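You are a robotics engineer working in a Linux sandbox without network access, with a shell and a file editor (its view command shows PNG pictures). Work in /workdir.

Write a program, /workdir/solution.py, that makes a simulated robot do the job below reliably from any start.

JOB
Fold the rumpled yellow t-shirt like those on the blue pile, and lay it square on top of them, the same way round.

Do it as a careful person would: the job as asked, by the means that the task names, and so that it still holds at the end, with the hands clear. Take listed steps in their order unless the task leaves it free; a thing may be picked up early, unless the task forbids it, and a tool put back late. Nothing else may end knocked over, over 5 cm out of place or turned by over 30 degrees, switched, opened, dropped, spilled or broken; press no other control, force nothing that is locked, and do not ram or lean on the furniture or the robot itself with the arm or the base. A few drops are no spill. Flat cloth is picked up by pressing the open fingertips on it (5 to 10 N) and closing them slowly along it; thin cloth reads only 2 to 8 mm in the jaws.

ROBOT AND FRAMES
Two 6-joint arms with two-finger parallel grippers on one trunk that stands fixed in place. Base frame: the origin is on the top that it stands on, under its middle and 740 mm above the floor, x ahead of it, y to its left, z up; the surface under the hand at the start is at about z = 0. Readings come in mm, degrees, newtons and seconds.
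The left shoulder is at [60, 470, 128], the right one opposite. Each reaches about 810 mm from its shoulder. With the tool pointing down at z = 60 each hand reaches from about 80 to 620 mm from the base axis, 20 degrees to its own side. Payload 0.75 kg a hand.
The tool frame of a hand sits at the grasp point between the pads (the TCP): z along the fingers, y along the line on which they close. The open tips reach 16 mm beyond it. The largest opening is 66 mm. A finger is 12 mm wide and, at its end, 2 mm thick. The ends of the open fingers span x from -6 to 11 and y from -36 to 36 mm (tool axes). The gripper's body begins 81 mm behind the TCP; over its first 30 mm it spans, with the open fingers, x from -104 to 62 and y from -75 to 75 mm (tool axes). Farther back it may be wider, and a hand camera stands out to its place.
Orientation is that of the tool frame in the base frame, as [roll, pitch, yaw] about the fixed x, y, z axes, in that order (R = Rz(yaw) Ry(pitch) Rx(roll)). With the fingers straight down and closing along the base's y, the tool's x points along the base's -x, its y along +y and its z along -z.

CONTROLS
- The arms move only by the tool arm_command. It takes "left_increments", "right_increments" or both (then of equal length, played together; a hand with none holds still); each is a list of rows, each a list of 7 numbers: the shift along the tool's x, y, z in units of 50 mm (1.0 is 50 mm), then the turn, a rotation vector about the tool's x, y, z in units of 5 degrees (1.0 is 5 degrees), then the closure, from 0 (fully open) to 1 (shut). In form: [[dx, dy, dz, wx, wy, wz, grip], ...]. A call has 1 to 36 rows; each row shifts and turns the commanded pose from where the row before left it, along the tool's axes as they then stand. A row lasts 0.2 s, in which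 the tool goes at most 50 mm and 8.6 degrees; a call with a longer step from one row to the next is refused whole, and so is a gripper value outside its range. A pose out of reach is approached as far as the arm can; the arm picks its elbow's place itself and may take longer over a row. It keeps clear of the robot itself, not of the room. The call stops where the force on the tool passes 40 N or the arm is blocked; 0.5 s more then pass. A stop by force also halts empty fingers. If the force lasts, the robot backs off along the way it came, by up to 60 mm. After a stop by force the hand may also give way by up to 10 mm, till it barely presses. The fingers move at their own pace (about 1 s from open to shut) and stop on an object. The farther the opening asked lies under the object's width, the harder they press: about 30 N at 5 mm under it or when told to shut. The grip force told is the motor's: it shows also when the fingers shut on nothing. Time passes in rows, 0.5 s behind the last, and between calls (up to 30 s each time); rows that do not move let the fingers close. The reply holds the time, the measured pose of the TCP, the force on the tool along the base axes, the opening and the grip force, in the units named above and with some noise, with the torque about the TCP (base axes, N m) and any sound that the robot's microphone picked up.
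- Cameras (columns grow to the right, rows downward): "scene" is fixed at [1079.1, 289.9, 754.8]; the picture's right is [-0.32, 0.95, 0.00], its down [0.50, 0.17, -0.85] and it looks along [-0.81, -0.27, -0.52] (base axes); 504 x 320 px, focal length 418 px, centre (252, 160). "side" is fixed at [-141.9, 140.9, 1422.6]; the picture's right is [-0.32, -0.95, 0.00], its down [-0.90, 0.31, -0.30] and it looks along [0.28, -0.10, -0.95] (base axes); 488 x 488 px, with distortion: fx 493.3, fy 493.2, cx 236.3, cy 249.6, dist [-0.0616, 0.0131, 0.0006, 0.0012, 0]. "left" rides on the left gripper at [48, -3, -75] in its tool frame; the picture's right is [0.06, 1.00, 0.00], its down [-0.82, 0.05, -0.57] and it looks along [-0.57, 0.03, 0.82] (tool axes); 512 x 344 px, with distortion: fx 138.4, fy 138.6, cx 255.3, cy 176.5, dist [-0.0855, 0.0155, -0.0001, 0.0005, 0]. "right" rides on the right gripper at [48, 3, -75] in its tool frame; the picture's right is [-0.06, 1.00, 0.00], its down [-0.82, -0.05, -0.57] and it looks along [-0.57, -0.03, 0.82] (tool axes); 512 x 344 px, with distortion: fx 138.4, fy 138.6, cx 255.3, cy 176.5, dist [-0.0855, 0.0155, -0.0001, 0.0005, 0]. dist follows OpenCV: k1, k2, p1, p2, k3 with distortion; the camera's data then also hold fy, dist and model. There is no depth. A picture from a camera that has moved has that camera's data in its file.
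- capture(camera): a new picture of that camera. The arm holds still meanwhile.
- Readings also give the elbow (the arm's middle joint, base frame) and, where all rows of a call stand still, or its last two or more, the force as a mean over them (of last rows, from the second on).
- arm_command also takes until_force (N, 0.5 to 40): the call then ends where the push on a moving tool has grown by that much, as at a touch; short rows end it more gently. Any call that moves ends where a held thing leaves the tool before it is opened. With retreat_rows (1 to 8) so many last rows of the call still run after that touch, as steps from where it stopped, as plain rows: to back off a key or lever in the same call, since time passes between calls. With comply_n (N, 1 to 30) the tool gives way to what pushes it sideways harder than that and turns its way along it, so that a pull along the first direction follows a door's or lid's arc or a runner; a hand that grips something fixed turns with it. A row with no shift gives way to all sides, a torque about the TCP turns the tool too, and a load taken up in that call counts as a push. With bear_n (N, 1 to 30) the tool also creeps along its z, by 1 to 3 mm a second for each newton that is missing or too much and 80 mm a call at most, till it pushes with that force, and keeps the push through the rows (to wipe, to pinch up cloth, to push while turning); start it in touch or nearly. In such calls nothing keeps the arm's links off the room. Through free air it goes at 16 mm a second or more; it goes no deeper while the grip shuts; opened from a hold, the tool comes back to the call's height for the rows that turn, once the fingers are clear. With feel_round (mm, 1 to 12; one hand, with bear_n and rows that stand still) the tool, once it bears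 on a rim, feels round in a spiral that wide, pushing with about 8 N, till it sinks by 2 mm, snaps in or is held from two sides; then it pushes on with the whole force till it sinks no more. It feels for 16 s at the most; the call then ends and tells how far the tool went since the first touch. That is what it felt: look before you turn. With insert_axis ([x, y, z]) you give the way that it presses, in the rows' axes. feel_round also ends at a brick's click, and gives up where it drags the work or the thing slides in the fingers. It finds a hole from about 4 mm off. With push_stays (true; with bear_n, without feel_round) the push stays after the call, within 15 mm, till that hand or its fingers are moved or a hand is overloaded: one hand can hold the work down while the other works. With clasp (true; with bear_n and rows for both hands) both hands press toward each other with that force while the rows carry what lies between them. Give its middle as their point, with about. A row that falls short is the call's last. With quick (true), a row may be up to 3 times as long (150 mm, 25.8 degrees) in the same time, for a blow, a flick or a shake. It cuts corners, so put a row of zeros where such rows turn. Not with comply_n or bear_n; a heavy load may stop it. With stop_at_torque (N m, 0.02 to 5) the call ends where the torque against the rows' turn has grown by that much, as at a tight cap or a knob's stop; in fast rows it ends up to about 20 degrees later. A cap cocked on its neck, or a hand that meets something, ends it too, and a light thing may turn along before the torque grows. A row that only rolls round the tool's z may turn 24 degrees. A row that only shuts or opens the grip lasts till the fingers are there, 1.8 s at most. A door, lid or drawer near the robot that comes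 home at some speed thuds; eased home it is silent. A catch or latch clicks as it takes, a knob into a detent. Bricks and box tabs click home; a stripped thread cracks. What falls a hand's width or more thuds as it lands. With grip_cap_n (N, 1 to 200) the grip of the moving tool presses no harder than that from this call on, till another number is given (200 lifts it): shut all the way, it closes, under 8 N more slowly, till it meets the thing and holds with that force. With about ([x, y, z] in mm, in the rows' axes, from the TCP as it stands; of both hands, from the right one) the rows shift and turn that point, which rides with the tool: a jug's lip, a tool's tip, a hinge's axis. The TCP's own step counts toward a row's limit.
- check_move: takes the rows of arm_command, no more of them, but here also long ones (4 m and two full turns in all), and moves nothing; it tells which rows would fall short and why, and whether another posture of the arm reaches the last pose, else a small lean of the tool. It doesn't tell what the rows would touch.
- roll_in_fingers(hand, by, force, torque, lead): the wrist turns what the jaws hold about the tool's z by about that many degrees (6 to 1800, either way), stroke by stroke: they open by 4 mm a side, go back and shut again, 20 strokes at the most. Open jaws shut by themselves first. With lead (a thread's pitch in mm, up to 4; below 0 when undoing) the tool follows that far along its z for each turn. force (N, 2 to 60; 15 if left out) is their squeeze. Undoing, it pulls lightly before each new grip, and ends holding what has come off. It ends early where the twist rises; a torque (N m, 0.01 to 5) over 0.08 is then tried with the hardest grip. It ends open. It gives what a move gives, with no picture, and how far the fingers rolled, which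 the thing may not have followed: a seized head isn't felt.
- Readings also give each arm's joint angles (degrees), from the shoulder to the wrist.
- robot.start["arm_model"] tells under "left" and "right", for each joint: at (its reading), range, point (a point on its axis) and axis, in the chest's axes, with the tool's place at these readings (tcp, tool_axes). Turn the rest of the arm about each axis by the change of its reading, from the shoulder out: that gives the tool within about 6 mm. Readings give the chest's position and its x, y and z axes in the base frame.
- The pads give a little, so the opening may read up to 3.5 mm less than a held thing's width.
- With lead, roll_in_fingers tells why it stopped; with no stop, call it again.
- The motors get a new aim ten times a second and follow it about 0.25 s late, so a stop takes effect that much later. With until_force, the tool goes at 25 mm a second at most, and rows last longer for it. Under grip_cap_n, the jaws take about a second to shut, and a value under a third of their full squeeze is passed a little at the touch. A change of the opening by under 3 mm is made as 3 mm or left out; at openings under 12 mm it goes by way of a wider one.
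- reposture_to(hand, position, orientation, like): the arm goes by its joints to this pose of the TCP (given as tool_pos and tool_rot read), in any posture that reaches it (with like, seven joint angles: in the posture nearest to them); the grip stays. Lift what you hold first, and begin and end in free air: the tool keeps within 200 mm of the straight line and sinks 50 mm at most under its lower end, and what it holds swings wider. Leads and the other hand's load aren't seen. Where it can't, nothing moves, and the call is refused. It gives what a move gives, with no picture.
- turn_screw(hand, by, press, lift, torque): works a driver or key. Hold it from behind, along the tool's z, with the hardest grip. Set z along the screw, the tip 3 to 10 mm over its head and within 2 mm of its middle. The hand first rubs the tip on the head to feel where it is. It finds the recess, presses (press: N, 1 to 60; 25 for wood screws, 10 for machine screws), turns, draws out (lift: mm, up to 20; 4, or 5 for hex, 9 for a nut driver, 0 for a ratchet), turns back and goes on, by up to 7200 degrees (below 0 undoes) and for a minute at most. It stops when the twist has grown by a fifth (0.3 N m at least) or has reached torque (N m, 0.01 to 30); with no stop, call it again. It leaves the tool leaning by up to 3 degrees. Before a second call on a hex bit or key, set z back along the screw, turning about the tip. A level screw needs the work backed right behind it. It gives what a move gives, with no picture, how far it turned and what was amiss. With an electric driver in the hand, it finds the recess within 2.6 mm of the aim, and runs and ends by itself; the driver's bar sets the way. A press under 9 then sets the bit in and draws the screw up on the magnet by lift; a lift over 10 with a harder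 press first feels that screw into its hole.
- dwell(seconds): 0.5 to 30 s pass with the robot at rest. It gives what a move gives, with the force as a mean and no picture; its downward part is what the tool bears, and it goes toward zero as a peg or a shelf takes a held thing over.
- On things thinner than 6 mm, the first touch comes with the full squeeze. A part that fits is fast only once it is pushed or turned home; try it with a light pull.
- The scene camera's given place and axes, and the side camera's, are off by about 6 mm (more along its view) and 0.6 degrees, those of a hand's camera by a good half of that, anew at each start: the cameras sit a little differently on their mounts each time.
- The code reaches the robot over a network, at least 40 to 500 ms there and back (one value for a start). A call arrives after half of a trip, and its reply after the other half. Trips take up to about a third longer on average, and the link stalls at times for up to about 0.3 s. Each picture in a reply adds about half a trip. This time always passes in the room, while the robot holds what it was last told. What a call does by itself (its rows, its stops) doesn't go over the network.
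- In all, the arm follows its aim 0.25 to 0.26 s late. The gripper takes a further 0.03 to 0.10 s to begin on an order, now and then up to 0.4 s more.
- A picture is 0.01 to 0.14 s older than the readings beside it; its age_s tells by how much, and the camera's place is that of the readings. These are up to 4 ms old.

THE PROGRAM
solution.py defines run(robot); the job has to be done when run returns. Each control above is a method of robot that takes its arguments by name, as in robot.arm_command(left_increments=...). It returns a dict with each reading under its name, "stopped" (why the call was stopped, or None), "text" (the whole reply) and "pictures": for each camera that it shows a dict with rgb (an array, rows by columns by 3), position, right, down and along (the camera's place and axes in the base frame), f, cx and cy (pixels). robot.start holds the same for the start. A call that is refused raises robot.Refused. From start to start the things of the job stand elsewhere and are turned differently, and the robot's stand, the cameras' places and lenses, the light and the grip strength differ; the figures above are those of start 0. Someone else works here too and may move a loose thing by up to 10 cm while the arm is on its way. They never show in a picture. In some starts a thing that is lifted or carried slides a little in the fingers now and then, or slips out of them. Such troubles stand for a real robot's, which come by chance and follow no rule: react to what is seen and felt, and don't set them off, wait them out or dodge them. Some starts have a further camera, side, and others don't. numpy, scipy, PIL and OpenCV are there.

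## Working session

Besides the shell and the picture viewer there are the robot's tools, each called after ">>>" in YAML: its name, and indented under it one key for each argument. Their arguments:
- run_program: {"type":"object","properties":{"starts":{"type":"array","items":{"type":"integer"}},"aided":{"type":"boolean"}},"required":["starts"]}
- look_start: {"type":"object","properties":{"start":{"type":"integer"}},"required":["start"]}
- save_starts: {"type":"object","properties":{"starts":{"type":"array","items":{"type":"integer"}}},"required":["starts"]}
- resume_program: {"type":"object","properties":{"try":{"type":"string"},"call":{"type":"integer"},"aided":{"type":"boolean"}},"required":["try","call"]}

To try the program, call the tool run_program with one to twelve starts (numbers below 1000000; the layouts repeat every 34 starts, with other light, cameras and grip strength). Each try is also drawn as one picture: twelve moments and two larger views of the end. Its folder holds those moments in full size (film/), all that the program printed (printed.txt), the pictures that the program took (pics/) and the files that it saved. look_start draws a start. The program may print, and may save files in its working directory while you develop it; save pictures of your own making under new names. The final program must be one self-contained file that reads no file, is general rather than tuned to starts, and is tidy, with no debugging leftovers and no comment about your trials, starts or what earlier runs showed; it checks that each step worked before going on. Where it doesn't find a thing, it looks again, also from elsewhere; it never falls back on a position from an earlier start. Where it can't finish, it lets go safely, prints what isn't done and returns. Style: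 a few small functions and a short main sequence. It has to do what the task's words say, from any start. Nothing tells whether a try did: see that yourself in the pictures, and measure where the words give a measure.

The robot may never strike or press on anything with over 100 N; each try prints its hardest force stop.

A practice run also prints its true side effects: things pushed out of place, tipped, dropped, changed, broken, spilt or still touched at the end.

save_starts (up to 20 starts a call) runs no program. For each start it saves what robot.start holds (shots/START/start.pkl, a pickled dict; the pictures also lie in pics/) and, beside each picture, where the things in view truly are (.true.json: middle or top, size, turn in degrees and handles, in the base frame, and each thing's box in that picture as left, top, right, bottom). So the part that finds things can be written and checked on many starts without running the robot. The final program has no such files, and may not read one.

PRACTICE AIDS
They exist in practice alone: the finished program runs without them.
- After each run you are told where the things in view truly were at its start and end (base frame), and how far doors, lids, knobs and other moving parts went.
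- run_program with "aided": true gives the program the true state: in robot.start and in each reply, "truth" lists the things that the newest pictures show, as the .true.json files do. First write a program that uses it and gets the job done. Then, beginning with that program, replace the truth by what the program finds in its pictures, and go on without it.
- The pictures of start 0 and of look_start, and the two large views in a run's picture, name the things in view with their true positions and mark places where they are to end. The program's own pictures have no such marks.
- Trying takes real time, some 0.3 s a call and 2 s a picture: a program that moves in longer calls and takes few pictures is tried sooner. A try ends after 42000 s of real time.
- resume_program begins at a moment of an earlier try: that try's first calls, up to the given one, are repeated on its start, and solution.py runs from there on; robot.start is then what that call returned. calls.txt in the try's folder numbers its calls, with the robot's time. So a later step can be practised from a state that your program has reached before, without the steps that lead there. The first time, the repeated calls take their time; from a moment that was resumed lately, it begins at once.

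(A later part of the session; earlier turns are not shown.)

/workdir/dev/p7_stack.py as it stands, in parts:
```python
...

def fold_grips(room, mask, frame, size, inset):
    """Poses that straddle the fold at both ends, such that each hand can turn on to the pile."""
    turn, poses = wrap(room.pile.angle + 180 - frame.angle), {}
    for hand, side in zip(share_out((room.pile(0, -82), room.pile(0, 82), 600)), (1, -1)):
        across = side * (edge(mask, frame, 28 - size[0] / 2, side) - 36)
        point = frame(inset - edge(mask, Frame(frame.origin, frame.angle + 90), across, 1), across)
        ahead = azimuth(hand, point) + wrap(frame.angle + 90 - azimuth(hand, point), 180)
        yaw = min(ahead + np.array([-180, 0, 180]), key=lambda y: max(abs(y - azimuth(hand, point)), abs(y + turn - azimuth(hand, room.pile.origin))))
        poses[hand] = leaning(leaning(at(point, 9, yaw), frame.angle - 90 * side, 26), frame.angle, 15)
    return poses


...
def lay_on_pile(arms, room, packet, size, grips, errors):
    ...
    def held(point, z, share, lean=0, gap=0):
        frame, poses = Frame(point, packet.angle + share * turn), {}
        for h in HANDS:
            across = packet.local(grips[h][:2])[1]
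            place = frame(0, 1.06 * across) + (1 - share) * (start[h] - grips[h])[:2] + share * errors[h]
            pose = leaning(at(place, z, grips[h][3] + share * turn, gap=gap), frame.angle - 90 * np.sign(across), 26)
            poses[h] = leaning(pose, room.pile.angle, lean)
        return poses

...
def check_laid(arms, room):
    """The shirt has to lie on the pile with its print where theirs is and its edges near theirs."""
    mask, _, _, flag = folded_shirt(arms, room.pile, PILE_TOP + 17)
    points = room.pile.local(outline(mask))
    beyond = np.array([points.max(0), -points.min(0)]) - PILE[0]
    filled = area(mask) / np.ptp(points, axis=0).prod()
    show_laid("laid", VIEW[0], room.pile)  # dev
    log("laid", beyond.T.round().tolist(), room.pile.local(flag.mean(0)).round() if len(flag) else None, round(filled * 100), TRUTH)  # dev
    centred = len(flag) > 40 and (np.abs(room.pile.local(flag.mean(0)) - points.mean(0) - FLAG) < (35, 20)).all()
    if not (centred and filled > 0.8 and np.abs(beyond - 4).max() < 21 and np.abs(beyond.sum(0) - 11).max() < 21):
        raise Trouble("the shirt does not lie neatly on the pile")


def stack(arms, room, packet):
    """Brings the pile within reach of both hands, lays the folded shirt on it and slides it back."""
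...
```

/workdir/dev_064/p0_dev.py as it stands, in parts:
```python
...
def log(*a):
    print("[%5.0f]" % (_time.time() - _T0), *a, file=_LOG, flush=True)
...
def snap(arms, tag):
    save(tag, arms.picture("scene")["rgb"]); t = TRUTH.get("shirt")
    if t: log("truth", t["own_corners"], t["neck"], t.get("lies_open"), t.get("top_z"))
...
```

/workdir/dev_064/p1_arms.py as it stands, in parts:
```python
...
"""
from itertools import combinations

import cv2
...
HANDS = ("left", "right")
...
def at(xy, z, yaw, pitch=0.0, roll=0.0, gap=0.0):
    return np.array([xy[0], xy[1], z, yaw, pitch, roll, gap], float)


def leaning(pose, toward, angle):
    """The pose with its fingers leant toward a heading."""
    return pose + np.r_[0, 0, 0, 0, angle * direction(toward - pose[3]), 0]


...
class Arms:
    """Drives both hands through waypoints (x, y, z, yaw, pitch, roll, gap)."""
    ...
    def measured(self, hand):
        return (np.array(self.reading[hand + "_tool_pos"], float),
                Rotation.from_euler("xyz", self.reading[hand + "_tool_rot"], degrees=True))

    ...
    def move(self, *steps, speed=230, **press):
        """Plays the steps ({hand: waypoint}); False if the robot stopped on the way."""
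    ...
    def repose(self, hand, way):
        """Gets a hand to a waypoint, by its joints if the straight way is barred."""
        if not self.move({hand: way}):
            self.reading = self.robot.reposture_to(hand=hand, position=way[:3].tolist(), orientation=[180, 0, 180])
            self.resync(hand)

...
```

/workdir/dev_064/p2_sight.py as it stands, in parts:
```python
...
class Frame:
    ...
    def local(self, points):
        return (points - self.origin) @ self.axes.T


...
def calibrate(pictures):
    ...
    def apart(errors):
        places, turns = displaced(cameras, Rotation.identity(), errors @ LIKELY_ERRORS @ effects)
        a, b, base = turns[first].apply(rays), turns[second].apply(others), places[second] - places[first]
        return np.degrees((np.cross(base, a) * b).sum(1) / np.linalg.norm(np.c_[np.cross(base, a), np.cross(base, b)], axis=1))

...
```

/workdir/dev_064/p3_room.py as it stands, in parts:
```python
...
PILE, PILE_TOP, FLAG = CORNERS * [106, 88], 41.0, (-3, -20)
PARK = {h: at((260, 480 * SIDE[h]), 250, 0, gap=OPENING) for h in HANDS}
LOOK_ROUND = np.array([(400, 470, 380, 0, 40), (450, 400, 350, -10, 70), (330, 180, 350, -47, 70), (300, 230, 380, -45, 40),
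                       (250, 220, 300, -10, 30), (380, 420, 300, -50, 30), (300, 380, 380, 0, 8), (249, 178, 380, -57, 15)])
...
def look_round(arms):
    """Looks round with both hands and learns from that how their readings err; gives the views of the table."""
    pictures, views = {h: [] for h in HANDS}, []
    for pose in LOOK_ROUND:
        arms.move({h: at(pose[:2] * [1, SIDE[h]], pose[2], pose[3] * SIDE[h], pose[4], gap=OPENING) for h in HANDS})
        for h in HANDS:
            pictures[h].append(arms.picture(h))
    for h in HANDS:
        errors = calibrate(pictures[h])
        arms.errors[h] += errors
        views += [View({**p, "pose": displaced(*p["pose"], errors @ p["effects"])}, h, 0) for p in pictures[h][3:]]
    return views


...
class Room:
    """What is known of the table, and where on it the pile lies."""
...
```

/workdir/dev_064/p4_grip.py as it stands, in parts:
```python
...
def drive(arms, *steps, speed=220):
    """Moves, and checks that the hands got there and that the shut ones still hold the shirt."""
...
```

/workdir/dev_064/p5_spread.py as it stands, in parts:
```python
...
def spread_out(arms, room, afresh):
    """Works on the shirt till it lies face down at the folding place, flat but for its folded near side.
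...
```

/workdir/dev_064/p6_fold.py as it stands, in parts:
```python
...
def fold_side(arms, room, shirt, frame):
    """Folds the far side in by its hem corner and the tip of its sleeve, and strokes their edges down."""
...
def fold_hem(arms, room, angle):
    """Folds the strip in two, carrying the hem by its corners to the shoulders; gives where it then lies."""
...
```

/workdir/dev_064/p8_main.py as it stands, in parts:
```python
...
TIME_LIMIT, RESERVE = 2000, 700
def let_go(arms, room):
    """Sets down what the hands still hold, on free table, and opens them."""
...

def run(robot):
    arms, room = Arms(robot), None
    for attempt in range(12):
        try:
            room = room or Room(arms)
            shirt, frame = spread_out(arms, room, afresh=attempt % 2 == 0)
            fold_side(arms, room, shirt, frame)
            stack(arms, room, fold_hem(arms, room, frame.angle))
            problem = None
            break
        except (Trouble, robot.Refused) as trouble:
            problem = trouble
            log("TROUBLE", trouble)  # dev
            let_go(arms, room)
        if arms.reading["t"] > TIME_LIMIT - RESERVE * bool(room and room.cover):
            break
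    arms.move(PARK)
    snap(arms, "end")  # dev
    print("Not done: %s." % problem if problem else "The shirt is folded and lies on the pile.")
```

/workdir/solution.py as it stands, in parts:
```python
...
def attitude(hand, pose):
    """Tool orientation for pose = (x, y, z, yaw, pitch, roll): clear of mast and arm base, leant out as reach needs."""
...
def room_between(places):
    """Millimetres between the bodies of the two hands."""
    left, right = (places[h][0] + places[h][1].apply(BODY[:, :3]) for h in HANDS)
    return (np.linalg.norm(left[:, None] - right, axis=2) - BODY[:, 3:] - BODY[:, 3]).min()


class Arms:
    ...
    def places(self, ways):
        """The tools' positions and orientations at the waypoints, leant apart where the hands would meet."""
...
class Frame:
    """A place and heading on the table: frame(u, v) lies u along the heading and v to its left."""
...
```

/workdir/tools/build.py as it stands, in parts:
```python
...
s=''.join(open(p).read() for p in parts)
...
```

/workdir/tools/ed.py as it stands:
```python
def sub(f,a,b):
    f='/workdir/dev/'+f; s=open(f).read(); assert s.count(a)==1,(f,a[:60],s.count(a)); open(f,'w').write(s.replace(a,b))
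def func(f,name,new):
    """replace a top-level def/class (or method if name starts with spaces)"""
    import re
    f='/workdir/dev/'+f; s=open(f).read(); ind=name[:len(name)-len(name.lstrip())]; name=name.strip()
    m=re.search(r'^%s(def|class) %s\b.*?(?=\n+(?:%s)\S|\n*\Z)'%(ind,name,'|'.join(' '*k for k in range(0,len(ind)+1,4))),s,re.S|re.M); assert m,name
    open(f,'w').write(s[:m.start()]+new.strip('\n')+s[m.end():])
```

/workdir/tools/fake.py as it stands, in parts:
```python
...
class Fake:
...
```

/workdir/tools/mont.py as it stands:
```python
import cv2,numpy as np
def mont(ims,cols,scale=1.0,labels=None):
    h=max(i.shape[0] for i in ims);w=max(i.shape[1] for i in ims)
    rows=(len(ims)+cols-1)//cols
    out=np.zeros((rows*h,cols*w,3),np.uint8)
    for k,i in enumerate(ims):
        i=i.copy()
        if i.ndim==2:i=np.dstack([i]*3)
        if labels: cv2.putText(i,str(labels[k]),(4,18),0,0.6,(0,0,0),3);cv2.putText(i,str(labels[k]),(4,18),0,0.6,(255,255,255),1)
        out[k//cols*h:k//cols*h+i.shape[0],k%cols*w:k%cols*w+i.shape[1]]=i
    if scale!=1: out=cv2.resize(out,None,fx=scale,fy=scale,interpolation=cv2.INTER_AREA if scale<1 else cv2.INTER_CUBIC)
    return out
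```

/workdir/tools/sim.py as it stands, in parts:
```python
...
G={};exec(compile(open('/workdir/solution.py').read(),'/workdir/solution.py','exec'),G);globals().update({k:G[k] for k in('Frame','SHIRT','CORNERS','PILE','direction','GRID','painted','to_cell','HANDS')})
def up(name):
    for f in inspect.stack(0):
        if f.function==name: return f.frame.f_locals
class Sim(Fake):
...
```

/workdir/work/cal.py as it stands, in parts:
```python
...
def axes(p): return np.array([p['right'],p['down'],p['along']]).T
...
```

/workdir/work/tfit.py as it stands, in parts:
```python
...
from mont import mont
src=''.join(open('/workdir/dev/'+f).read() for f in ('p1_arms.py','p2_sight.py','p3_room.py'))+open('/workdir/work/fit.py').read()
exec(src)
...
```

>>> resume_program:
  try: "064_start437"
  call: 119
  aided: true

```text
start 437: the program ran to its end; ended at 356 s after 78 calls; force stops 0; side effects: sale pile was pushed out of place; picture: runs/067_start437/film.png
truly, at the start (base frame, mm): yellow t-shirt middle [216.0, 54.0, 28.0], its own corners (two of the hem, then the upper outer ends) [[249.0, -3.0, 2.0], [290.0, 79.0, 2.0], [287.0, 120.0, 1.0], [190.0, -36.0, 1.0]], the middle of its top edge [159.0, 138.0, 2.0], 21% lying open; folded blue t-shirt middle [512.0, 414.0, 31.0], turned 46.0 degrees; folded blue t-shirt middle [518.0, 420.0, 10.0], turned 44.0 degrees
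truly, at the end (base frame, mm): yellow t-shirt middle [343.0, 129.0, 56.0], its own corners (two of the hem, then the upper outer ends) [[238.0, 110.0, 47.0], [282.0, 218.0, 52.0], [280.0, 110.0, 53.0], [312.0, 187.0, 69.0]], the middle of its top edge [243.0, 165.0, 43.0], 26% lying open; sale sign middle [332.0, 658.0, 71.0], turned 45.0 degrees; folded blue t-shirt middle [339.0, 130.0, 31.0], turned 68.0 degrees; folded blue t-shirt middle [345.0, 139.0, 10.0], turned 68.0 degrees
2 first [0, 0] 68.0 [-2, -9] mid [-23, 251] [204, -292, 252, 0] [-156, 597, 245, 0]
4 v220 [0, 0] 68.0 [-2, -9] mid [-23, 251] [206, -293, 248, 0] [-1, -3, 117, 70]
6 v220 [0, 0] 68.0 [-2, -9] mid [-23, 251] [-8, -6, 116, -110] [-154, 597, 248, 0]
8 v220 [0, 0] 68.0 [-2, -9] mid [-23, 251] [-32, 122, 108, -170] [97, 212, 105, 10]
12 v220 [0, 0] 68.0 [-2, -9] mid [-23, 251] [-28, 157, 18, -170] [69, 217, 10, 10]
14 v0 [1, 0] 68.0 [-2, -9] mid [-23, 251] [-28, 159, 13, -170] [69, 217, 10, 10]
16 v0 [0, 2] 68.0 [-2, -8] mid [-18, 243] [-24, 164, 10, -170] [61, 216, 9, 10]
18 v160 [0, 2] 68.0 [-2, -8] mid [-16, 255] [-45, 195, 114, -170] [46, 251, 126, 10]
20 v160 [0, 2] 68.0 [-2, -8] mid [142, 3] [136, -50, 185, -110] [133, 68, 180, 70]
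22 v160 [0, 2] 68.0 [-2, -8] mid [83, 5] [37, -51, 149, -110] [35, 68, 151, 70]
24 v160 [0, 2] 68.0 [-2, -8] mid [-4, 1] [-80, -54, 62, -110] [-79, 63, 64, 70]
26 v110 [0, 2] 68.0 [-2, -8] mid [-4, 2] [-124, -72, 164, -110] [-124, 62, 163, 70]
28 end [0, 2] 68.0 [-2, -8] mid [-4, 2] [206, -296, 251, 0] [-156, 598, 251, 0]
```

```bash
cd /workdir; ls runs/067_start437 | head -40; cat tools/one.py; python - <<'E'
import cv2,numpy as np,glob
fs=sorted(glob.glob('runs/067_start437/d*.jpg'))
sel=[f for f in fs if any('d%03d'%k in f for k in (13,14,15,16))]
ims=[]
for f in sel:
    im=cv2.imread(f); print(f,im.shape)
    im=im[100:330,100:400] if 'side' in f else im[90:280,130:380]
    ims.append(cv2.resize(im,(750,570),interpolation=cv2.INTER_CUBIC))
cv2.imwrite('view/a.png',np.vstack([np.hstack(ims[:2]),np.hstack(ims[2:])]))
E
```

```text
calls.txt
d001_side.jpg
d002_scene.jpg
d003_side.jpg
d004_scene.jpg
d005_side.jpg
d006_scene.jpg
d007_side.jpg
d008_scene.jpg
d009_sight.jpg
d010_sight.jpg
d011_side.jpg
d012_scene.jpg
d013_side.jpg
d014_scene.jpg
d015_side.jpg
d016_scene.jpg
d017_side.jpg
d018_scene.jpg
d019_side.jpg
d020_scene.jpg
d021_side.jpg
d022_scene.jpg
d023_side.jpg
d024_scene.jpg
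d025_side.jpg
d026_scene.jpg
d027_side.jpg
d028_scene.jpg
film
film.png
log.txt
pics
printed.txt
solution.py
import sys,glob,cv2,numpy as np
sys.path.insert(0,'/workdir/tools')
from mont import mont
d=sorted(glob.glob('/workdir/runs/'+sys.argv[1]+'*'))[-1]
fs=[f for f in sorted(glob.glob(d+'/d*.jpg')) if any(p in f.split('/')[-1] for p in sys.argv[2].split(','))]
ims=[cv2.imread(f) for f in fs]; H=int(sys.argv[4]) if len(sys.argv)>4 else 400
ims=[cv2.resize(i,(int(i.shape[1]*H/i.shape[0]),H),interpolation=cv2.INTER_CUBIC) for i in ims]
cv2.imwrite('/workdir/view/a.png',mont(ims,int(sys.argv[3])))
runs/067_start437/d013_side.jpg (488, 488, 3)
runs/067_start437/d014_scene.jpg (320, 504, 3)
runs/067_start437/d015_side.jpg (488, 488, 3)
runs/067_start437/d016_scene.jpg (320, 504, 3)
```

View /workdir/view/a.png

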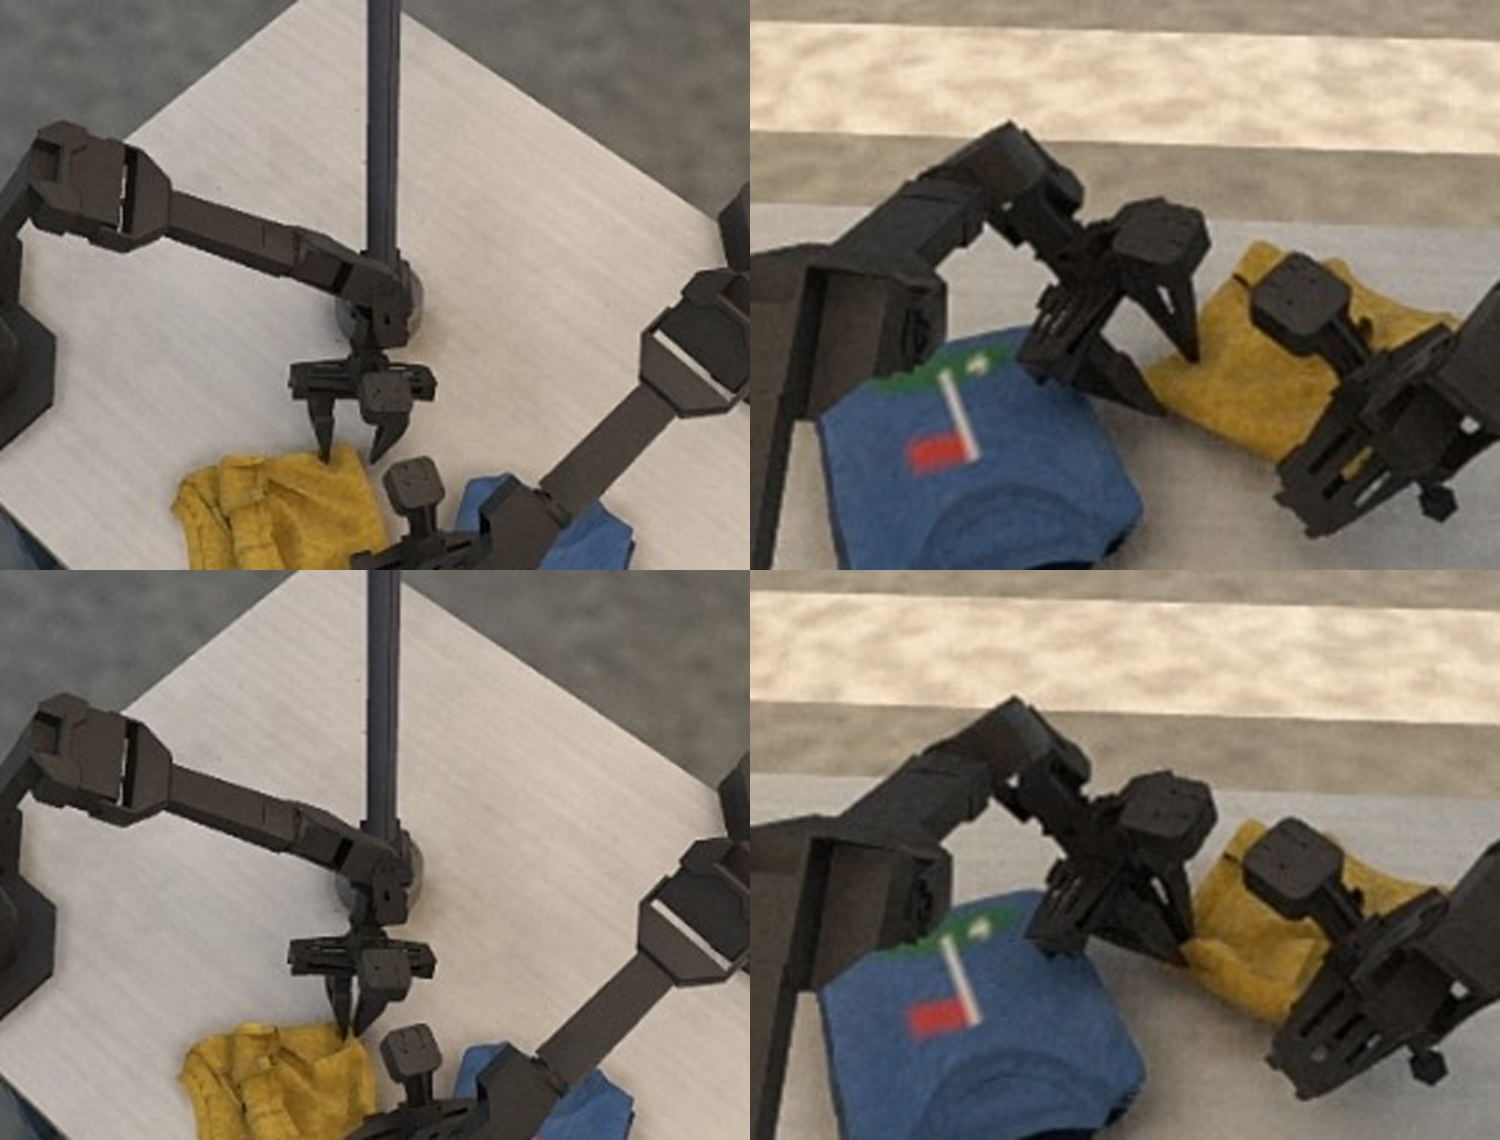

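```bash
cd /workdir; cat runs/065*/printed.txt | cut -c1-420; cat tools/sim.py tools/swap.py; sed -n 1,200p tools/fake.py
```

```text
[[17.0, -14.0, 0.0, 92.0, 0.0, 103.0, 17.0], [64.0, 50.0, 0.0, 10.0, 0.0, 122.0, 64.0]] [[324.0, 390.0, 295.0], [286.0, 1.0, 227.0]] None
{'at': [64.3, 49.85, 0.0, 9.96, 0.12, 121.47, 63.63], 'range': [[-175.0, 175.0], [-104.0, 70.0], [0.0, 0.0], [2.0, 178.0], [-175.0, 175.0], [-105.0, 126.0], [-175.0, 175.0]], 'point': [[60.0, -470.0, -48.0], [60.0, -470.0, 0.0], [60.0, -470.0, 0.0], [176.1, -228.8, 148.0], [251.0, -73.0, 248.5], [288.5, 4.9, 298.8], [287.3, 2.9, 194.1]], 'axis': [[0.0, 0.0, 1.0], [-0.9011, 0.4336, 0.0], [0.0, 0.0, 0.0], [-0.9011, 0.4
False
[[17.0, -14.0, 0.0, 92.0, 0.0, 103.0, 17.0], [55.0, 50.0, 0.0, 2.0, -0.0, 126.0, 54.0]] [[323.0, 391.0, 295.0], [355.0, -53.0, 256.0]] stopped in row 11 (right hand): the arm was blocked; the commanded pose is now the measured one
[[17.0, -14.0, 0.0, 92.0, 0.0, 103.0, 17.0], [-2.0, -29.0, 0.0, 114.0, -0.0, 96.0, -3.0]] [[323.0, 391.0, 295.0], [261.0, -479.0, 248.0]] None
True
[[-2.0, -30.0, 0.0, 111.0, 0.0, 99.0, -3.0], [-3.0, -30.0, 0.0, 111.0, 0.0, 99.0, -3.0]] [[260.0, 478.0, 266.0], [258.0, -480.0, 264.0]] None
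[[57.0, -4.0, 0.0, 62.0, 0.0, 107.0, -0.0], [57.0, -4.0, 0.0, 63.0, -0.0, 107.0, 0.0]] [[247.0, 182.0, 397.0], [246.0, -182.0, 396.0]] None
"""Scripted stand-in with a flat renderer: catches crashes and unreachable waypoints."""
import sys,os,pickle,json,inspect,numpy as np,cv2
from scipy.spatial.transform import Rotation as R
sys.path.insert(0,'/workdir/tools')
from fake import Fake
n=int(sys.argv[1]);wrong=len(sys.argv)>2 and sys.argv[2]=='wrong';d=f'/tmp/fake_start{n}';os.system(f'rm -rf {d}');os.makedirs(d);os.chdir(d)
G={};exec(compile(open('/workdir/solution.py').read(),'/workdir/solution.py','exec'),G);globals().update({k:G[k] for k in('Frame','SHIRT','CORNERS','PILE','direction','GRID','painted','to_cell','HANDS')})
def up(name):
    for f in inspect.stack(0):
        if f.function==name: return f.frame.f_locals
class Sim(Fake):
    def __init__(s,n):
        super().__init__(n);T=json.load(open(f'/workdir/shots/{n%34}/pics/000_scene.true.json'))['things']+s.start['truth']+json.load(open(f'/workdir/shots/{n%34}/pics/000_left.true.json'))['things']+json.load(open(f'/workdir/shots/{n%34}/pics/000_right.true.json'))['things']
        t=[x for x in T if 'blue' in x['name'] and x['centre'][2]>20][0];s.pile=Frame(t['centre'][:2],t['yaw']+90)
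        y=[x for x in T if 'yellow' in x['name']][0];s.poly=Frame(y['centre'][:2],20)([(110,0),(60,70),(0,100),(-90,60),(-100,-50),(0,-95)]);s.red=None;s.on=False;s.lays=0
        X,Y=GRID[...,0],GRID[...,1];c=s.pile.origin
        s.table=(X<c[0]+381) if c[0]<300 else (X-Y<640) if c[1]>0 else (X+Y<652)
        s.start.pop('truth');s.start['t']=0;s.r=dict(s.start);s.worst=0
    def arm_command(s,**k):
        r=super().arm_command(**k)
        for h in HANDS:
            if r[h+'_gripper_width']<=3: r[h+'_gripper_width']=7.
        L=up('take_lowest')
        if L and 'lane' in L and not up('pinch'): s.poly=L['lane']([(60,0),(200,70),(L['length']-80,10),(200,-70)])
        if up('release'):
            if (L:=up('open_up')) and 'line' in L:
                g=np.sign(L['corner'][1]);s.poly=L['line'](np.array([(0,0),(190,-150),(220,-110),(300,-150),(200,-330),(0,-450)])*[1,g]+L['corner']);s.lays=0
            elif (L:=up('lay_side')) and 'line' in L:
                f=L['place'];s.lays+=1;s.red=f(220,0) if s.lays==1 else None
                s.poly=f(SHIRT);s.flat=f
            elif (L:=up('turn_over')) and 'line' in L: s.red=None;s.poly=s.flat(G['FOLDED_ONCE']*[1,L['room'].far])
            elif (L:=up('fold_hem')): s.poly=s.flat([(200,90),(423,90),(423,-90),(200,-90)])
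            elif (L:=up('fold_side')): s.poly=s.flat([(0,82),(420,92),(420,-92),(0,-82)])
            elif up('lay_on_pile'): s.on=True
        if (L:=up('lay_on_pile')) and 'stroke' in L: s.on=True
        if (L:=up('push_pile')) and 'back' in L: s.pile=Frame(L['path'][-1].origin,L['pile'].angle+L['path'][-1].angle-L['path'][0].angle)
        return r
    def capture(s,camera):
        p=dict(s.start['pictures'][camera])
        if camera in HANDS:
            Q0=R.from_euler('xyz',s.start[camera+'_tool_rot'],degrees=True);Q=R.from_euler('xyz',s.r[camera+'_tool_rot'],degrees=True)*Q0.inv()
            p['position']=Q.apply(np.array(p['position'])-s.start[camera+'_tool_pos'])+s.r[camera+'_tool_pos']
            for k in('right','down','along'): p[k]=Q.apply(np.array(p[k],float))
        p['dist']=[0]*5;H,W=p['rgb'].shape[:2];u,v=np.meshgrid(np.arange(W),np.arange(H))
        ray=((u-p['cx'])/p['f'])[...,None]*np.array(p['right'])+((v-p['cy'])/p.get('fy',p['f']))[...,None]*np.array(p['down'])+np.array(p['along'])
        img=np.full((H,W,3),120,np.uint8)
        def put(mask,z,col):
            t=(z-p['position'][2])/np.minimum(ray[...,2],-1e-3);c=to_cell(np.array(p['position'][:2])+t[...,None]*ray[...,:2]).astype(np.float32)
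            img[cv2.remap(mask.astype(np.uint8),c[...,0],c[...,1],cv2.INTER_NEAREST)>0]=col
        put(s.table,0,(205,205,205))
        if not s.on: put(painted(s.poly),3,(190,152,58))
        if s.red is not None: put(painted(s.red+CORNERS*18),3,(220,70,60))
        put(painted(s.pile(PILE)),41,(60,100,165));put(painted(s.pile(CORNERS*15+[-78,0])),41,(50,130,70))
        if s.on: put(painted(s.pile(PILE*1.03)),60,(190,152,58))
        put(painted(s.pile(CORNERS*16+[-3,-20])),60 if s.on else 41,(220,70,60))
        p['rgb']=img;s.r['t']+=0.3;return {'pictures':{camera:p}}
S=Sim(n);G['run'](S);print(n,'t=%.0f'%S.r['t'])
os.system(r"grep -v ' t=\|saved\|sight\|closed' log.txt | cut -c8-150 | head -40")
import sys,re
src=open('/workdir/tools/sim.py').read()
src=src.replace("g=np.sign(L['corner'][1]);s.poly=L['line'](np.array([(0,0),(190,-150),(220,-110),(300,-150),(200,-330),(0,-450)])*[1,g]+L['corner']);s.lays=0",
 "k=-1 if L['first']==L['sleeve'] else 1;g=np.sign(L['corner'][1])*k;s.poly=L['line'](np.array([(0,0),(190,-150),(220,-110),(300,-150),(230,-350),(0,-470)])*[1,g]+np.array(L['corner'])*k);s.lays=0")
exec(src)
"""Kinematics-only stand-in for the robot, to catch crashes before a real try."""
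import sys,os,pickle,json,numpy as np
from scipy.spatial.transform import Rotation as R
class Fake:
    class Refused(Exception): pass
    def __init__(s,n):
        s.start=pickle.load(open(f'/workdir/shots/{n%34}/start.pkl','rb'))
        s.start['truth']=json.load(open(f'/workdir/shots/{n%34}/pics/000_side.true.json'))['things']
        s.r=dict(s.start)
    def arm_command(s,**k):
        s.r=dict(s.r)
        for h in('left','right'):
            rows=k.get(h+'_increments')
            if not rows: continue
            assert len(rows)<=36
            p=np.array(s.r[h+'_tool_pos']);Q=R.from_euler('xyz',s.r[h+'_tool_rot'],degrees=True)
            q=3 if k.get('quick') else 1
            for w in rows:
                w=np.array(w);assert np.linalg.norm(w[:3])<=q and np.linalg.norm(w[3:6])*5<=8.6*q and 0<=w[6]<=1
                p=p+Q.apply(w[:3]*50);Q=Q*R.from_rotvec(w[3:6]*5,degrees=True)
            s.r[h+'_tool_pos']=list(p);s.r[h+'_tool_rot']=list(Q.as_euler('xyz',degrees=True));s.r[h+'_gripper_width']=max(3,66*(1-w[6]));n=len(rows)
        s.r['t']+=n*.2+.7;s.r['text']=''
        return s.r
    def capture(s,camera): return {'pictures':{camera:s.start['pictures']['side']},'truth':s.start['truth']}
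    def dwell(s,seconds): return s.r
if __name__=='__main__':
    n=int(sys.argv[1]);d=f'/tmp/fake_start{n}';os.system(f'rm -rf {d}');os.makedirs(d);os.chdir(d)
    g={};exec(compile(open('/workdir/solution.py').read(),'/workdir/solution.py','exec'),g);g['run'](Fake(n));print(open('log.txt').read()[-int(sys.argv[2]) if len(sys.argv)>2 else -1500:])
```

```bash
cd /workdir; cat > work/edit68.py <<'E'
import sys; sys.path.insert(0,'/workdir/tools')
from ed import sub, func
sub('p1_arms.py','from itertools import combinations\n','from contextlib import suppress\nfrom itertools import combinations\n')
sub('p2_sight.py','/ np.linalg.norm(np.c_[np.cross(base, a), np.cross(base, b)], axis=1))','/ (np.linalg.norm(np.c_[np.cross(base, a), np.cross(base, b)], axis=1) + 1e-6))')
sub('p3_room.py','''    for pose in LOOK_ROUND:
        arms.move({h: at(''','''    for h in HANDS:
        arms.repose(h, PARK[h])
    for pose in LOOK_ROUND:
        drive(arms, {h: at(''')
# less lean beside the pile
sub('p7_stack.py','''def fold_grips(room, mask, frame, size, inset):''','''def inward_lean(room, packet, side):
    """How far the hand at one end of the fold leans toward the other: less where its body would sink on to the pile."""
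    return 13 if (np.abs(room.pile.local(packet(-160, 170 * side))) < PILE[0] + 45).all() else 26


def fold_grips(room, mask, frame, size, inset):''')
sub('p7_stack.py','frame.angle - 90 * side, 26), frame.angle, 15)','frame.angle - 90 * side, inward_lean(room, frame, side)), frame.angle, 15)')
sub('p7_stack.py','''            pose = leaning(at(place, z, grips[h][3] + share * turn, gap=gap), frame.angle - 90 * np.sign(across), 26)
''','''            pose, side = at(place, z, grips[h][3] + share * turn, gap=gap), np.sign(across)
            pose = leaning(pose, frame.angle - 90 * side, inward_lean(room, packet, side))
''')
sub('p7_stack.py','- FLAG) < (35, 20)).all()','- FLAG) < (35, 25)).all()')
sub('p7_stack.py','filled > 0.8 and np.abs(beyond - 4).max() < 21 and np.abs(beyond.sum(0) - 11).max() < 21','filled > 0.78 and np.abs(beyond - 5).max() < 25 and np.abs(beyond.sum(0) - 13).max() < 28')
func('p8_main.py','run','''
def run(robot):
    arms, room, failures = Arms(robot), None, (Trouble, robot.Refused, ValueError)
    for attempt in range(12):
        try:
            room = room or Room(arms)
            shirt, frame = spread_out(arms, room, afresh=attempt % 2 == 0)
            fold_side(arms, room, shirt, frame)
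            stack(arms, room, fold_hem(arms, room, frame.angle))
            problem = None
            break
        except failures as trouble:
            problem = trouble
            log("TROUBLE", trouble)  # dev
            with suppress(*failures):
                let_go(arms, room)
        if arms.reading["t"] > TIME_LIMIT - RESERVE * bool(room and room.cover):
            break
    with suppress(*failures):
        arms.move(PARK)
    snap(arms, "end")  # dev
    print("Not done: %s." % problem if problem else "The shirt is folded and lies on the pile.")
''')
E
python work/edit68.py
cat > work/lean.py <<'E'
src=open('/workdir/tools/sim.py').read()
src=src.replace("S=Sim(n);G['run']","""
_s=G['straddle']
def st(arms,mask,poses):
    r=_s(arms,mask,poses); L=up('carry_to_pile'); room,packet=L['room'],L['packet']
    print(' packet in pile',room.pile.local(packet.origin).round(),round(G['wrap'](packet.angle-room.pile.angle)),'lean',[G['inward_lean'](room,packet,s) for s in (1,-1)],[ (np.abs(room.pile.local(packet(-160,170*s)))-PILE[0]).max().round() for s in (1,-1)])
    for h in HANDS:
        p,t=arms.measured(h); B=p+t.apply([(x,y,-81) for x in np.linspace(-104,62,9) for y in np.linspace(-75,75,9)])
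        o=(np.abs(room.pile.local(B[:,:2]))-PILE[0]).max(1); k=B[:,2].argmin()
        print('  ',h,'lowest',B[k,2].round(),'at packet',packet.local(B[k,:2]).round(),'outside pile',o[k].round(),'lowest over pile',B[o<15,2].min().round() if (o<15).any() else None)
    return r
G['straddle']=st
S=Sim(n);G['run']""").split("os.system(r")[0]
exec(src)
E
python tools/build.py final; for n in 437 416 430 442 3 1; do python work/lean.py $n & if (( n % 2 == 0 )); then wait; fi; done; wait
```

```text
1269 lines
 packet in pile [-21. 266.] 118 lean [13, 26] [np.float64(-11.0), np.float64(118.0)]
   left lowest 29.0 at packet [-194.  150.] outside pile -45.0 lowest over pile 29.0
   right lowest 56.0 at packet [-186. -149.] outside pile 92.0 lowest over pile 129.0
The shirt is folded and lies on the pile.
437 t=274
 packet in pile [-20. 267.] 118 lean [13, 26] [np.float64(-9.0), np.float64(115.0)]
   left lowest 28.0 at packet [-195.  148.] outside pile -45.0 lowest over pile 28.0
   right lowest 57.0 at packet [-186. -151.] outside pile 94.0 lowest over pile 129.0
The shirt is folded and lies on the pile.
416 t=274
 packet in pile [-20. 266.] 118 lean [13, 26] [np.float64(-11.0), np.float64(117.0)]
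   left lowest 29.0 at packet [-194.  150.] outside pile -45.0 lowest over pile 29.0
   right lowest 56.0 at packet [-188. -150.] outside pile 95.0 lowest over pile 128.0
The shirt is folded and lies on the pile.
430 t=274
 packet in pile [125. 279.] 56 lean [26, 26] [np.float64(155.0), np.float64(70.0)]
   left lowest 47.0 at packet [-191. -147.] outside pile 33.0 lowest over pile 71.0
   right lowest 49.0 at packet [-195.  144.] outside pile 111.0 lowest over pile None
The shirt is folded and lies on the pile.
442 t=277
 packet in pile [-20. 404.] 101 lean [26, 26] [np.float64(126.0), np.float64(192.0)]
   left lowest 24.0 at packet [-203.  147.] outside pile 88.0 lowest over pile None
   right lowest 37.0 at packet [-197. -148.] outside pile 152.0 lowest over pile None
The shirt is folded and lies on the pile.
3 t=249
 packet in pile [142. 271.] 53 lean [26, 26] [np.float64(159.0), np.float64(74.0)]
   left lowest 48.0 at packet [-191. -145.] outside pile 35.0 lowest over pile 72.0
   right lowest 50.0 at packet [-191.  146.] outside pile 120.0 lowest over pile None
The shirt is folded and lies on the pile.
1 t=279
```

```bash
cd /workdir; cat > work/lean2.py <<'E'
import numpy as np,pickle,sys
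sys.path.insert(0,'/workdir/tools')
from fake import Fake
exec(open('/workdir/solution.py').read())
f=Fake(437); arms=Arms(f); arms.move(PARK)
pile=Frame((339,130),158); packet=Frame(pile(-23,251),-85)
print(packet.origin)
for ls,lr,al,ar in ((26,26,15,15),(13,26,15,15),(13,36,15,15),(5,36,15,15),(13,36,5,15),(13,26,0,15),(20,26,0,15),(26,26,0,15),(26,26,0,25),(18,34,5,15),(13,40,10,15),(10,42,10,15)):
    poses={}
    for h,side,l,a,yaw in (('left',1,ls,al,-175),('right',-1,lr,ar,5)):
        poses[h]=leaning(leaning(at(packet(-92,55*side),9,yaw),packet.angle-90*side,l),packet.angle,a)
    pl=arms.places(poses); s=''
    for h in HANDS:
        p,t=pl[h]; B=p+t.apply([(x,y,-81) for x in np.linspace(-104,62,9) for y in np.linspace(-75,75,9)]); ax=t.apply([0,0,1]); a0=attitude(h,poses[h]).apply([0,0,1])
        s+=' %s own %s used %s low %d |'%(h,np.degrees(np.arcsin(a0[:2]@packet.axes.T)).round(),np.degrees(np.arcsin(ax[:2]@packet.axes.T)).round(),B[:,2].min())
    print(ls,lr,al,ar,s,round(room_between(pl)))
E
python work/lean2.py
```

```text
[ 266.29897371 -111.33909914]
26 26 15 15  left own [ 15. -25.] used [ 15. -31.] low 39 | right own [15. 25.] used [15. 31.] low 39 | 20
13 26 15 15  left own [ 15. -13.] used [ 15. -27.] low 45 | right own [15. 25.] used [14. 34.] low 35 | 18
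13 36 15 15  left own [ 15. -13.] used [ 15. -27.] low 45 | right own [15. 35.] used [12. 35.] low 38 | 19
5 36 15 15  left own [15. -5.] used [ 15. -28.] low 43 | right own [15. 35.] used [10. 34.] low 42 | 21
13 36 5 15  left own [  5. -13.] used [  5. -28.] low 59 | right own [15. 35.] used [12. 35.] low 38 | 22
13 26 0 15  left own [  0. -13.] used [  3. -27.] low 63 | right own [15. 25.] used [14. 34.] low 35 | 19
20 26 0 15  left own [  0. -20.] used [  3. -27.] low 61 | right own [15. 25.] used [15. 34.] low 34 | 21
26 26 0 15  left own [  2. -25.] used [  4. -30.] low 55 | right own [15. 25.] used [15. 31.] low 39 | 19
26 26 0 25  left own [  2. -25.] used [  4. -29.] low 57 | right own [25. 23.] used [25. 28.] low 25 | 20
18 34 5 15  left own [  5. -18.] used [  5. -27.] low 61 | right own [15. 33.] used [13. 34.] low 36 | 19
13 40 10 15  left own [ 10. -13.] used [ 10. -29.] low 51 | right own [14. 33.] used [10. 34.] low 41 | 21
10 42 10 15  left own [ 10. -10.] used [ 10. -28.] low 52 | right own [13. 33.] used [10. 34.] low 42 | 19
```

```bash
cd /workdir; grep -n "bear_n" runs/064_start437/calls.txt | tail -2 | cut -c1-400; tail -3 runs/064_start437/calls.txt | cut -c1-300; ls runs/064_start437/pics | tail -22 | tr '\n' ' '; for d in runs/060_* runs/063_* runs/067_*; do s=${d##*start}; case " 4 7 8 11 14 16 17 20 22 23 24 29 30 32 33 " in *" $((s%34)) "*) echo; echo $d; grep -h "packet \[\|straddled" $d/log.txt | cut -c8-120;; esac; done
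```

```text
158 337.1 s arm_command
159 337.4 s capture
160 339.8 s arm_command
143_left.json 143_left.png 150_left.json 150_left.png 153_right.json 153_right.png 155_right.json 155_right.png 157_left.json 157_left.png 159_left.json 159_left.png 160_right.json 160_right.png 178_left.json 178_left.png 180_left.json 180_left.png 187_left.json 187_left.png 194_left.json 194_left.png 
runs/060_start313
 packet [206. 180.] [ 278. -117.] -82.23483371734619
 straddled {'left': 8.3, 'right': 8.1}

runs/060_start322
 packet [210. 178.] [ 250. -124.] -87.70938992500305
 straddled {'left': 7.7, 'right': 7.7}

runs/060_start330
 packet [208. 182.] [ 253. -118.] -90.0
 straddled {'left': 8.5, 'right': 8.1}

runs/060_start339

runs/063_start344
 packet [204. 193.] [ 289. -123.] -83.65980815887451
 straddled {'left': 9.2, 'right': 7.7}

runs/063_start347
 packet [205. 184.] [ 278. -119.] -83.7965521812439
 straddled {'left': 8.7, 'right': 6.8}
 packet [198. 180.] [ 267. -123.] -84.28940773010254
 straddled {'left': 8.2, 'right': 7.5}

runs/063_start356
 packet [203. 186.] [ 265. -137.] -87.06432676315308
 straddled {'left': 6.4, 'right': 8.8}

runs/063_start373
 packet [212. 175.] [ 254. -141.] -86.63353967666626
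 straddled {'left': 9.0, 'right': 7.5}

runs/067_start437
 straddled {'left': 7.5, 'right': 6.7}
```

```bash
cd /workdir; for d in runs/063_* runs/064_*; do echo -n "${d##*start}:$(tail -1 $d/calls.txt | cut -d' ' -f2) "; done; echo; for d in runs/060_* runs/063_*; do s=${d##*start}; echo $s L$((s%34)) $(grep -h "pile \[\|packet \[\|straddled" $d/log.txt | cut -c8-60 | sed 's/None//g' | awk '/straddled/{exit} {print}' | sed 's/\.[0-9]*//g' | tr -s ' ' | tr '\n' ';'); done
```

```text
340:872.7 341:306.1 343:572.3 344:413.3 345:374.0 347:1164.2 352:1067.7 353:373.2 356:997.2 366:793.9 368:542.9 373:1173.7 410:632.9 416:303.6 417:2073.7 420:569.8 422:18.2 426:388.5 429:381.1 430:325.5 433:352.9 435:556.0 437:339.8 439:316.5 
306 L0 pile [ 408 -375] 47 ; packet [199 164] [248 134] 86;
311 L5 pile [ 478 -446] 46 ; packet [208 178] [248 130] 90; pile [ 479 -446] 46 ; pile [ 352 -300] 42 ; pile [ 243 -153] 32 ;
313 L7 pile [509 413] 138 ; packet [206 180] [ 278 -117] -82; pile [508 413] 137 ; pile [411 283] 153 ; pile [349 149] 157 ;
315 L9 pile [ 486 -445] 46 ; packet [202 175] [260 135] 84; pile [ 486 -445] 47 ; pile [ 348 -308] 45 ; pile [ 242 -151] 25 ;
318 L12 pile [220 206] 182 ;
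321 L15 pile [ 511 -482] 47 ; packet [207 169] [250 137] 88; pile [ 511 -480] 46 ; pile [ 364 -314] 44 ; pile [ 247 -148] 29 ;
322 L16 pile [521 413] 137 ; packet [210 178] [ 250 -124] -87; pile [522 412] 137 ; pile [417 276] 151 ; pile [338 133] 157 ;
325 L19 pile [ 483 -445] 46 ; packet [206 191] [264 134] 88; pile [ 482 -445] 45 ; pile [ 362 -309] 43 ; pile [ 264 -167] 32 ;
330 L24 pile [511 412] 137 ; packet [208 182] [ 253 -118] -90; pile [511 412] 137 ; pile [408 273] 154 ; pile [348 129] 161 ;
332 L26 pile [129 209] 183 ;
334 L28 pile [125 202] 182 ;
339 L33 pile [519 413] 138 ;
340 L0 pile [ 402 -375] 45 ; packet [216 174] [247 110] 75; pile [ 402 -375] 45 ; pile [ 265 -187] 32 ;
341 L1 pile [ 483 -448] 46 ; packet [205 169] [256 136] 84; pile [ 484 -448] 47 ; pile [ 359 -315] 43 ; pile [ 264 -167] 27 ;
343 L3 pile [121 204] 183 ; packet [198 182] [ 252 -212] -90; pile [121 204] 183 ; pile [295 194] 169 ;
344 L4 pile [518 414] 137 ; packet [204 193] [ 289 -123] -83; pile [516 414] 136 ; pile [417 275] 153 ; pile [349 129] 157 ;
345 L5 pile [ 474 -445] 46 ; packet [198 175] [256 130] 90; pile [ 473 -444] 45 ; pile [ 357 -307] 41 ; pile [ 266 -171] 30 ;
347 L7 pile [507 414] 137 ; packet [205 184] [ 278 -119] -83; pile [506 413] 136 ; pile [406 277] 155 ; pile [352 128] 162 ;
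352 L12 pile [220 207] 182 ;
353 L13 pile [ 412 -373] 46 ; packet [205 186] [263 126] 83; pile [ 412 -373] 46 ; pile [ 324 -272] 41 ; pile [ 260 -174] 27 ;
356 L16 pile [513 410] 137 ; packet [203 186] [ 265 -137] -87; pile [512 411] 137 ; pile [410 272] 153 ; pile [349 130] 160 ;
366 L26 pile [126 206] 180 ; packet [208 170] [ 244 -212] -94; pile [124 209] 180 ; pile [290 185] 167 ;
368 L28 pile [123 206] 182 ; packet [208 188] [ 262 -212] -90; pile [123 206] 183 ; pile [293 191] 168 ;
373 L33 pile [518 413] 137 ; packet [212 175] [ 254 -141] -86; pile [518 413] 137 ; pile [409 271] 151 ; pile [328 125] 151 ;
```

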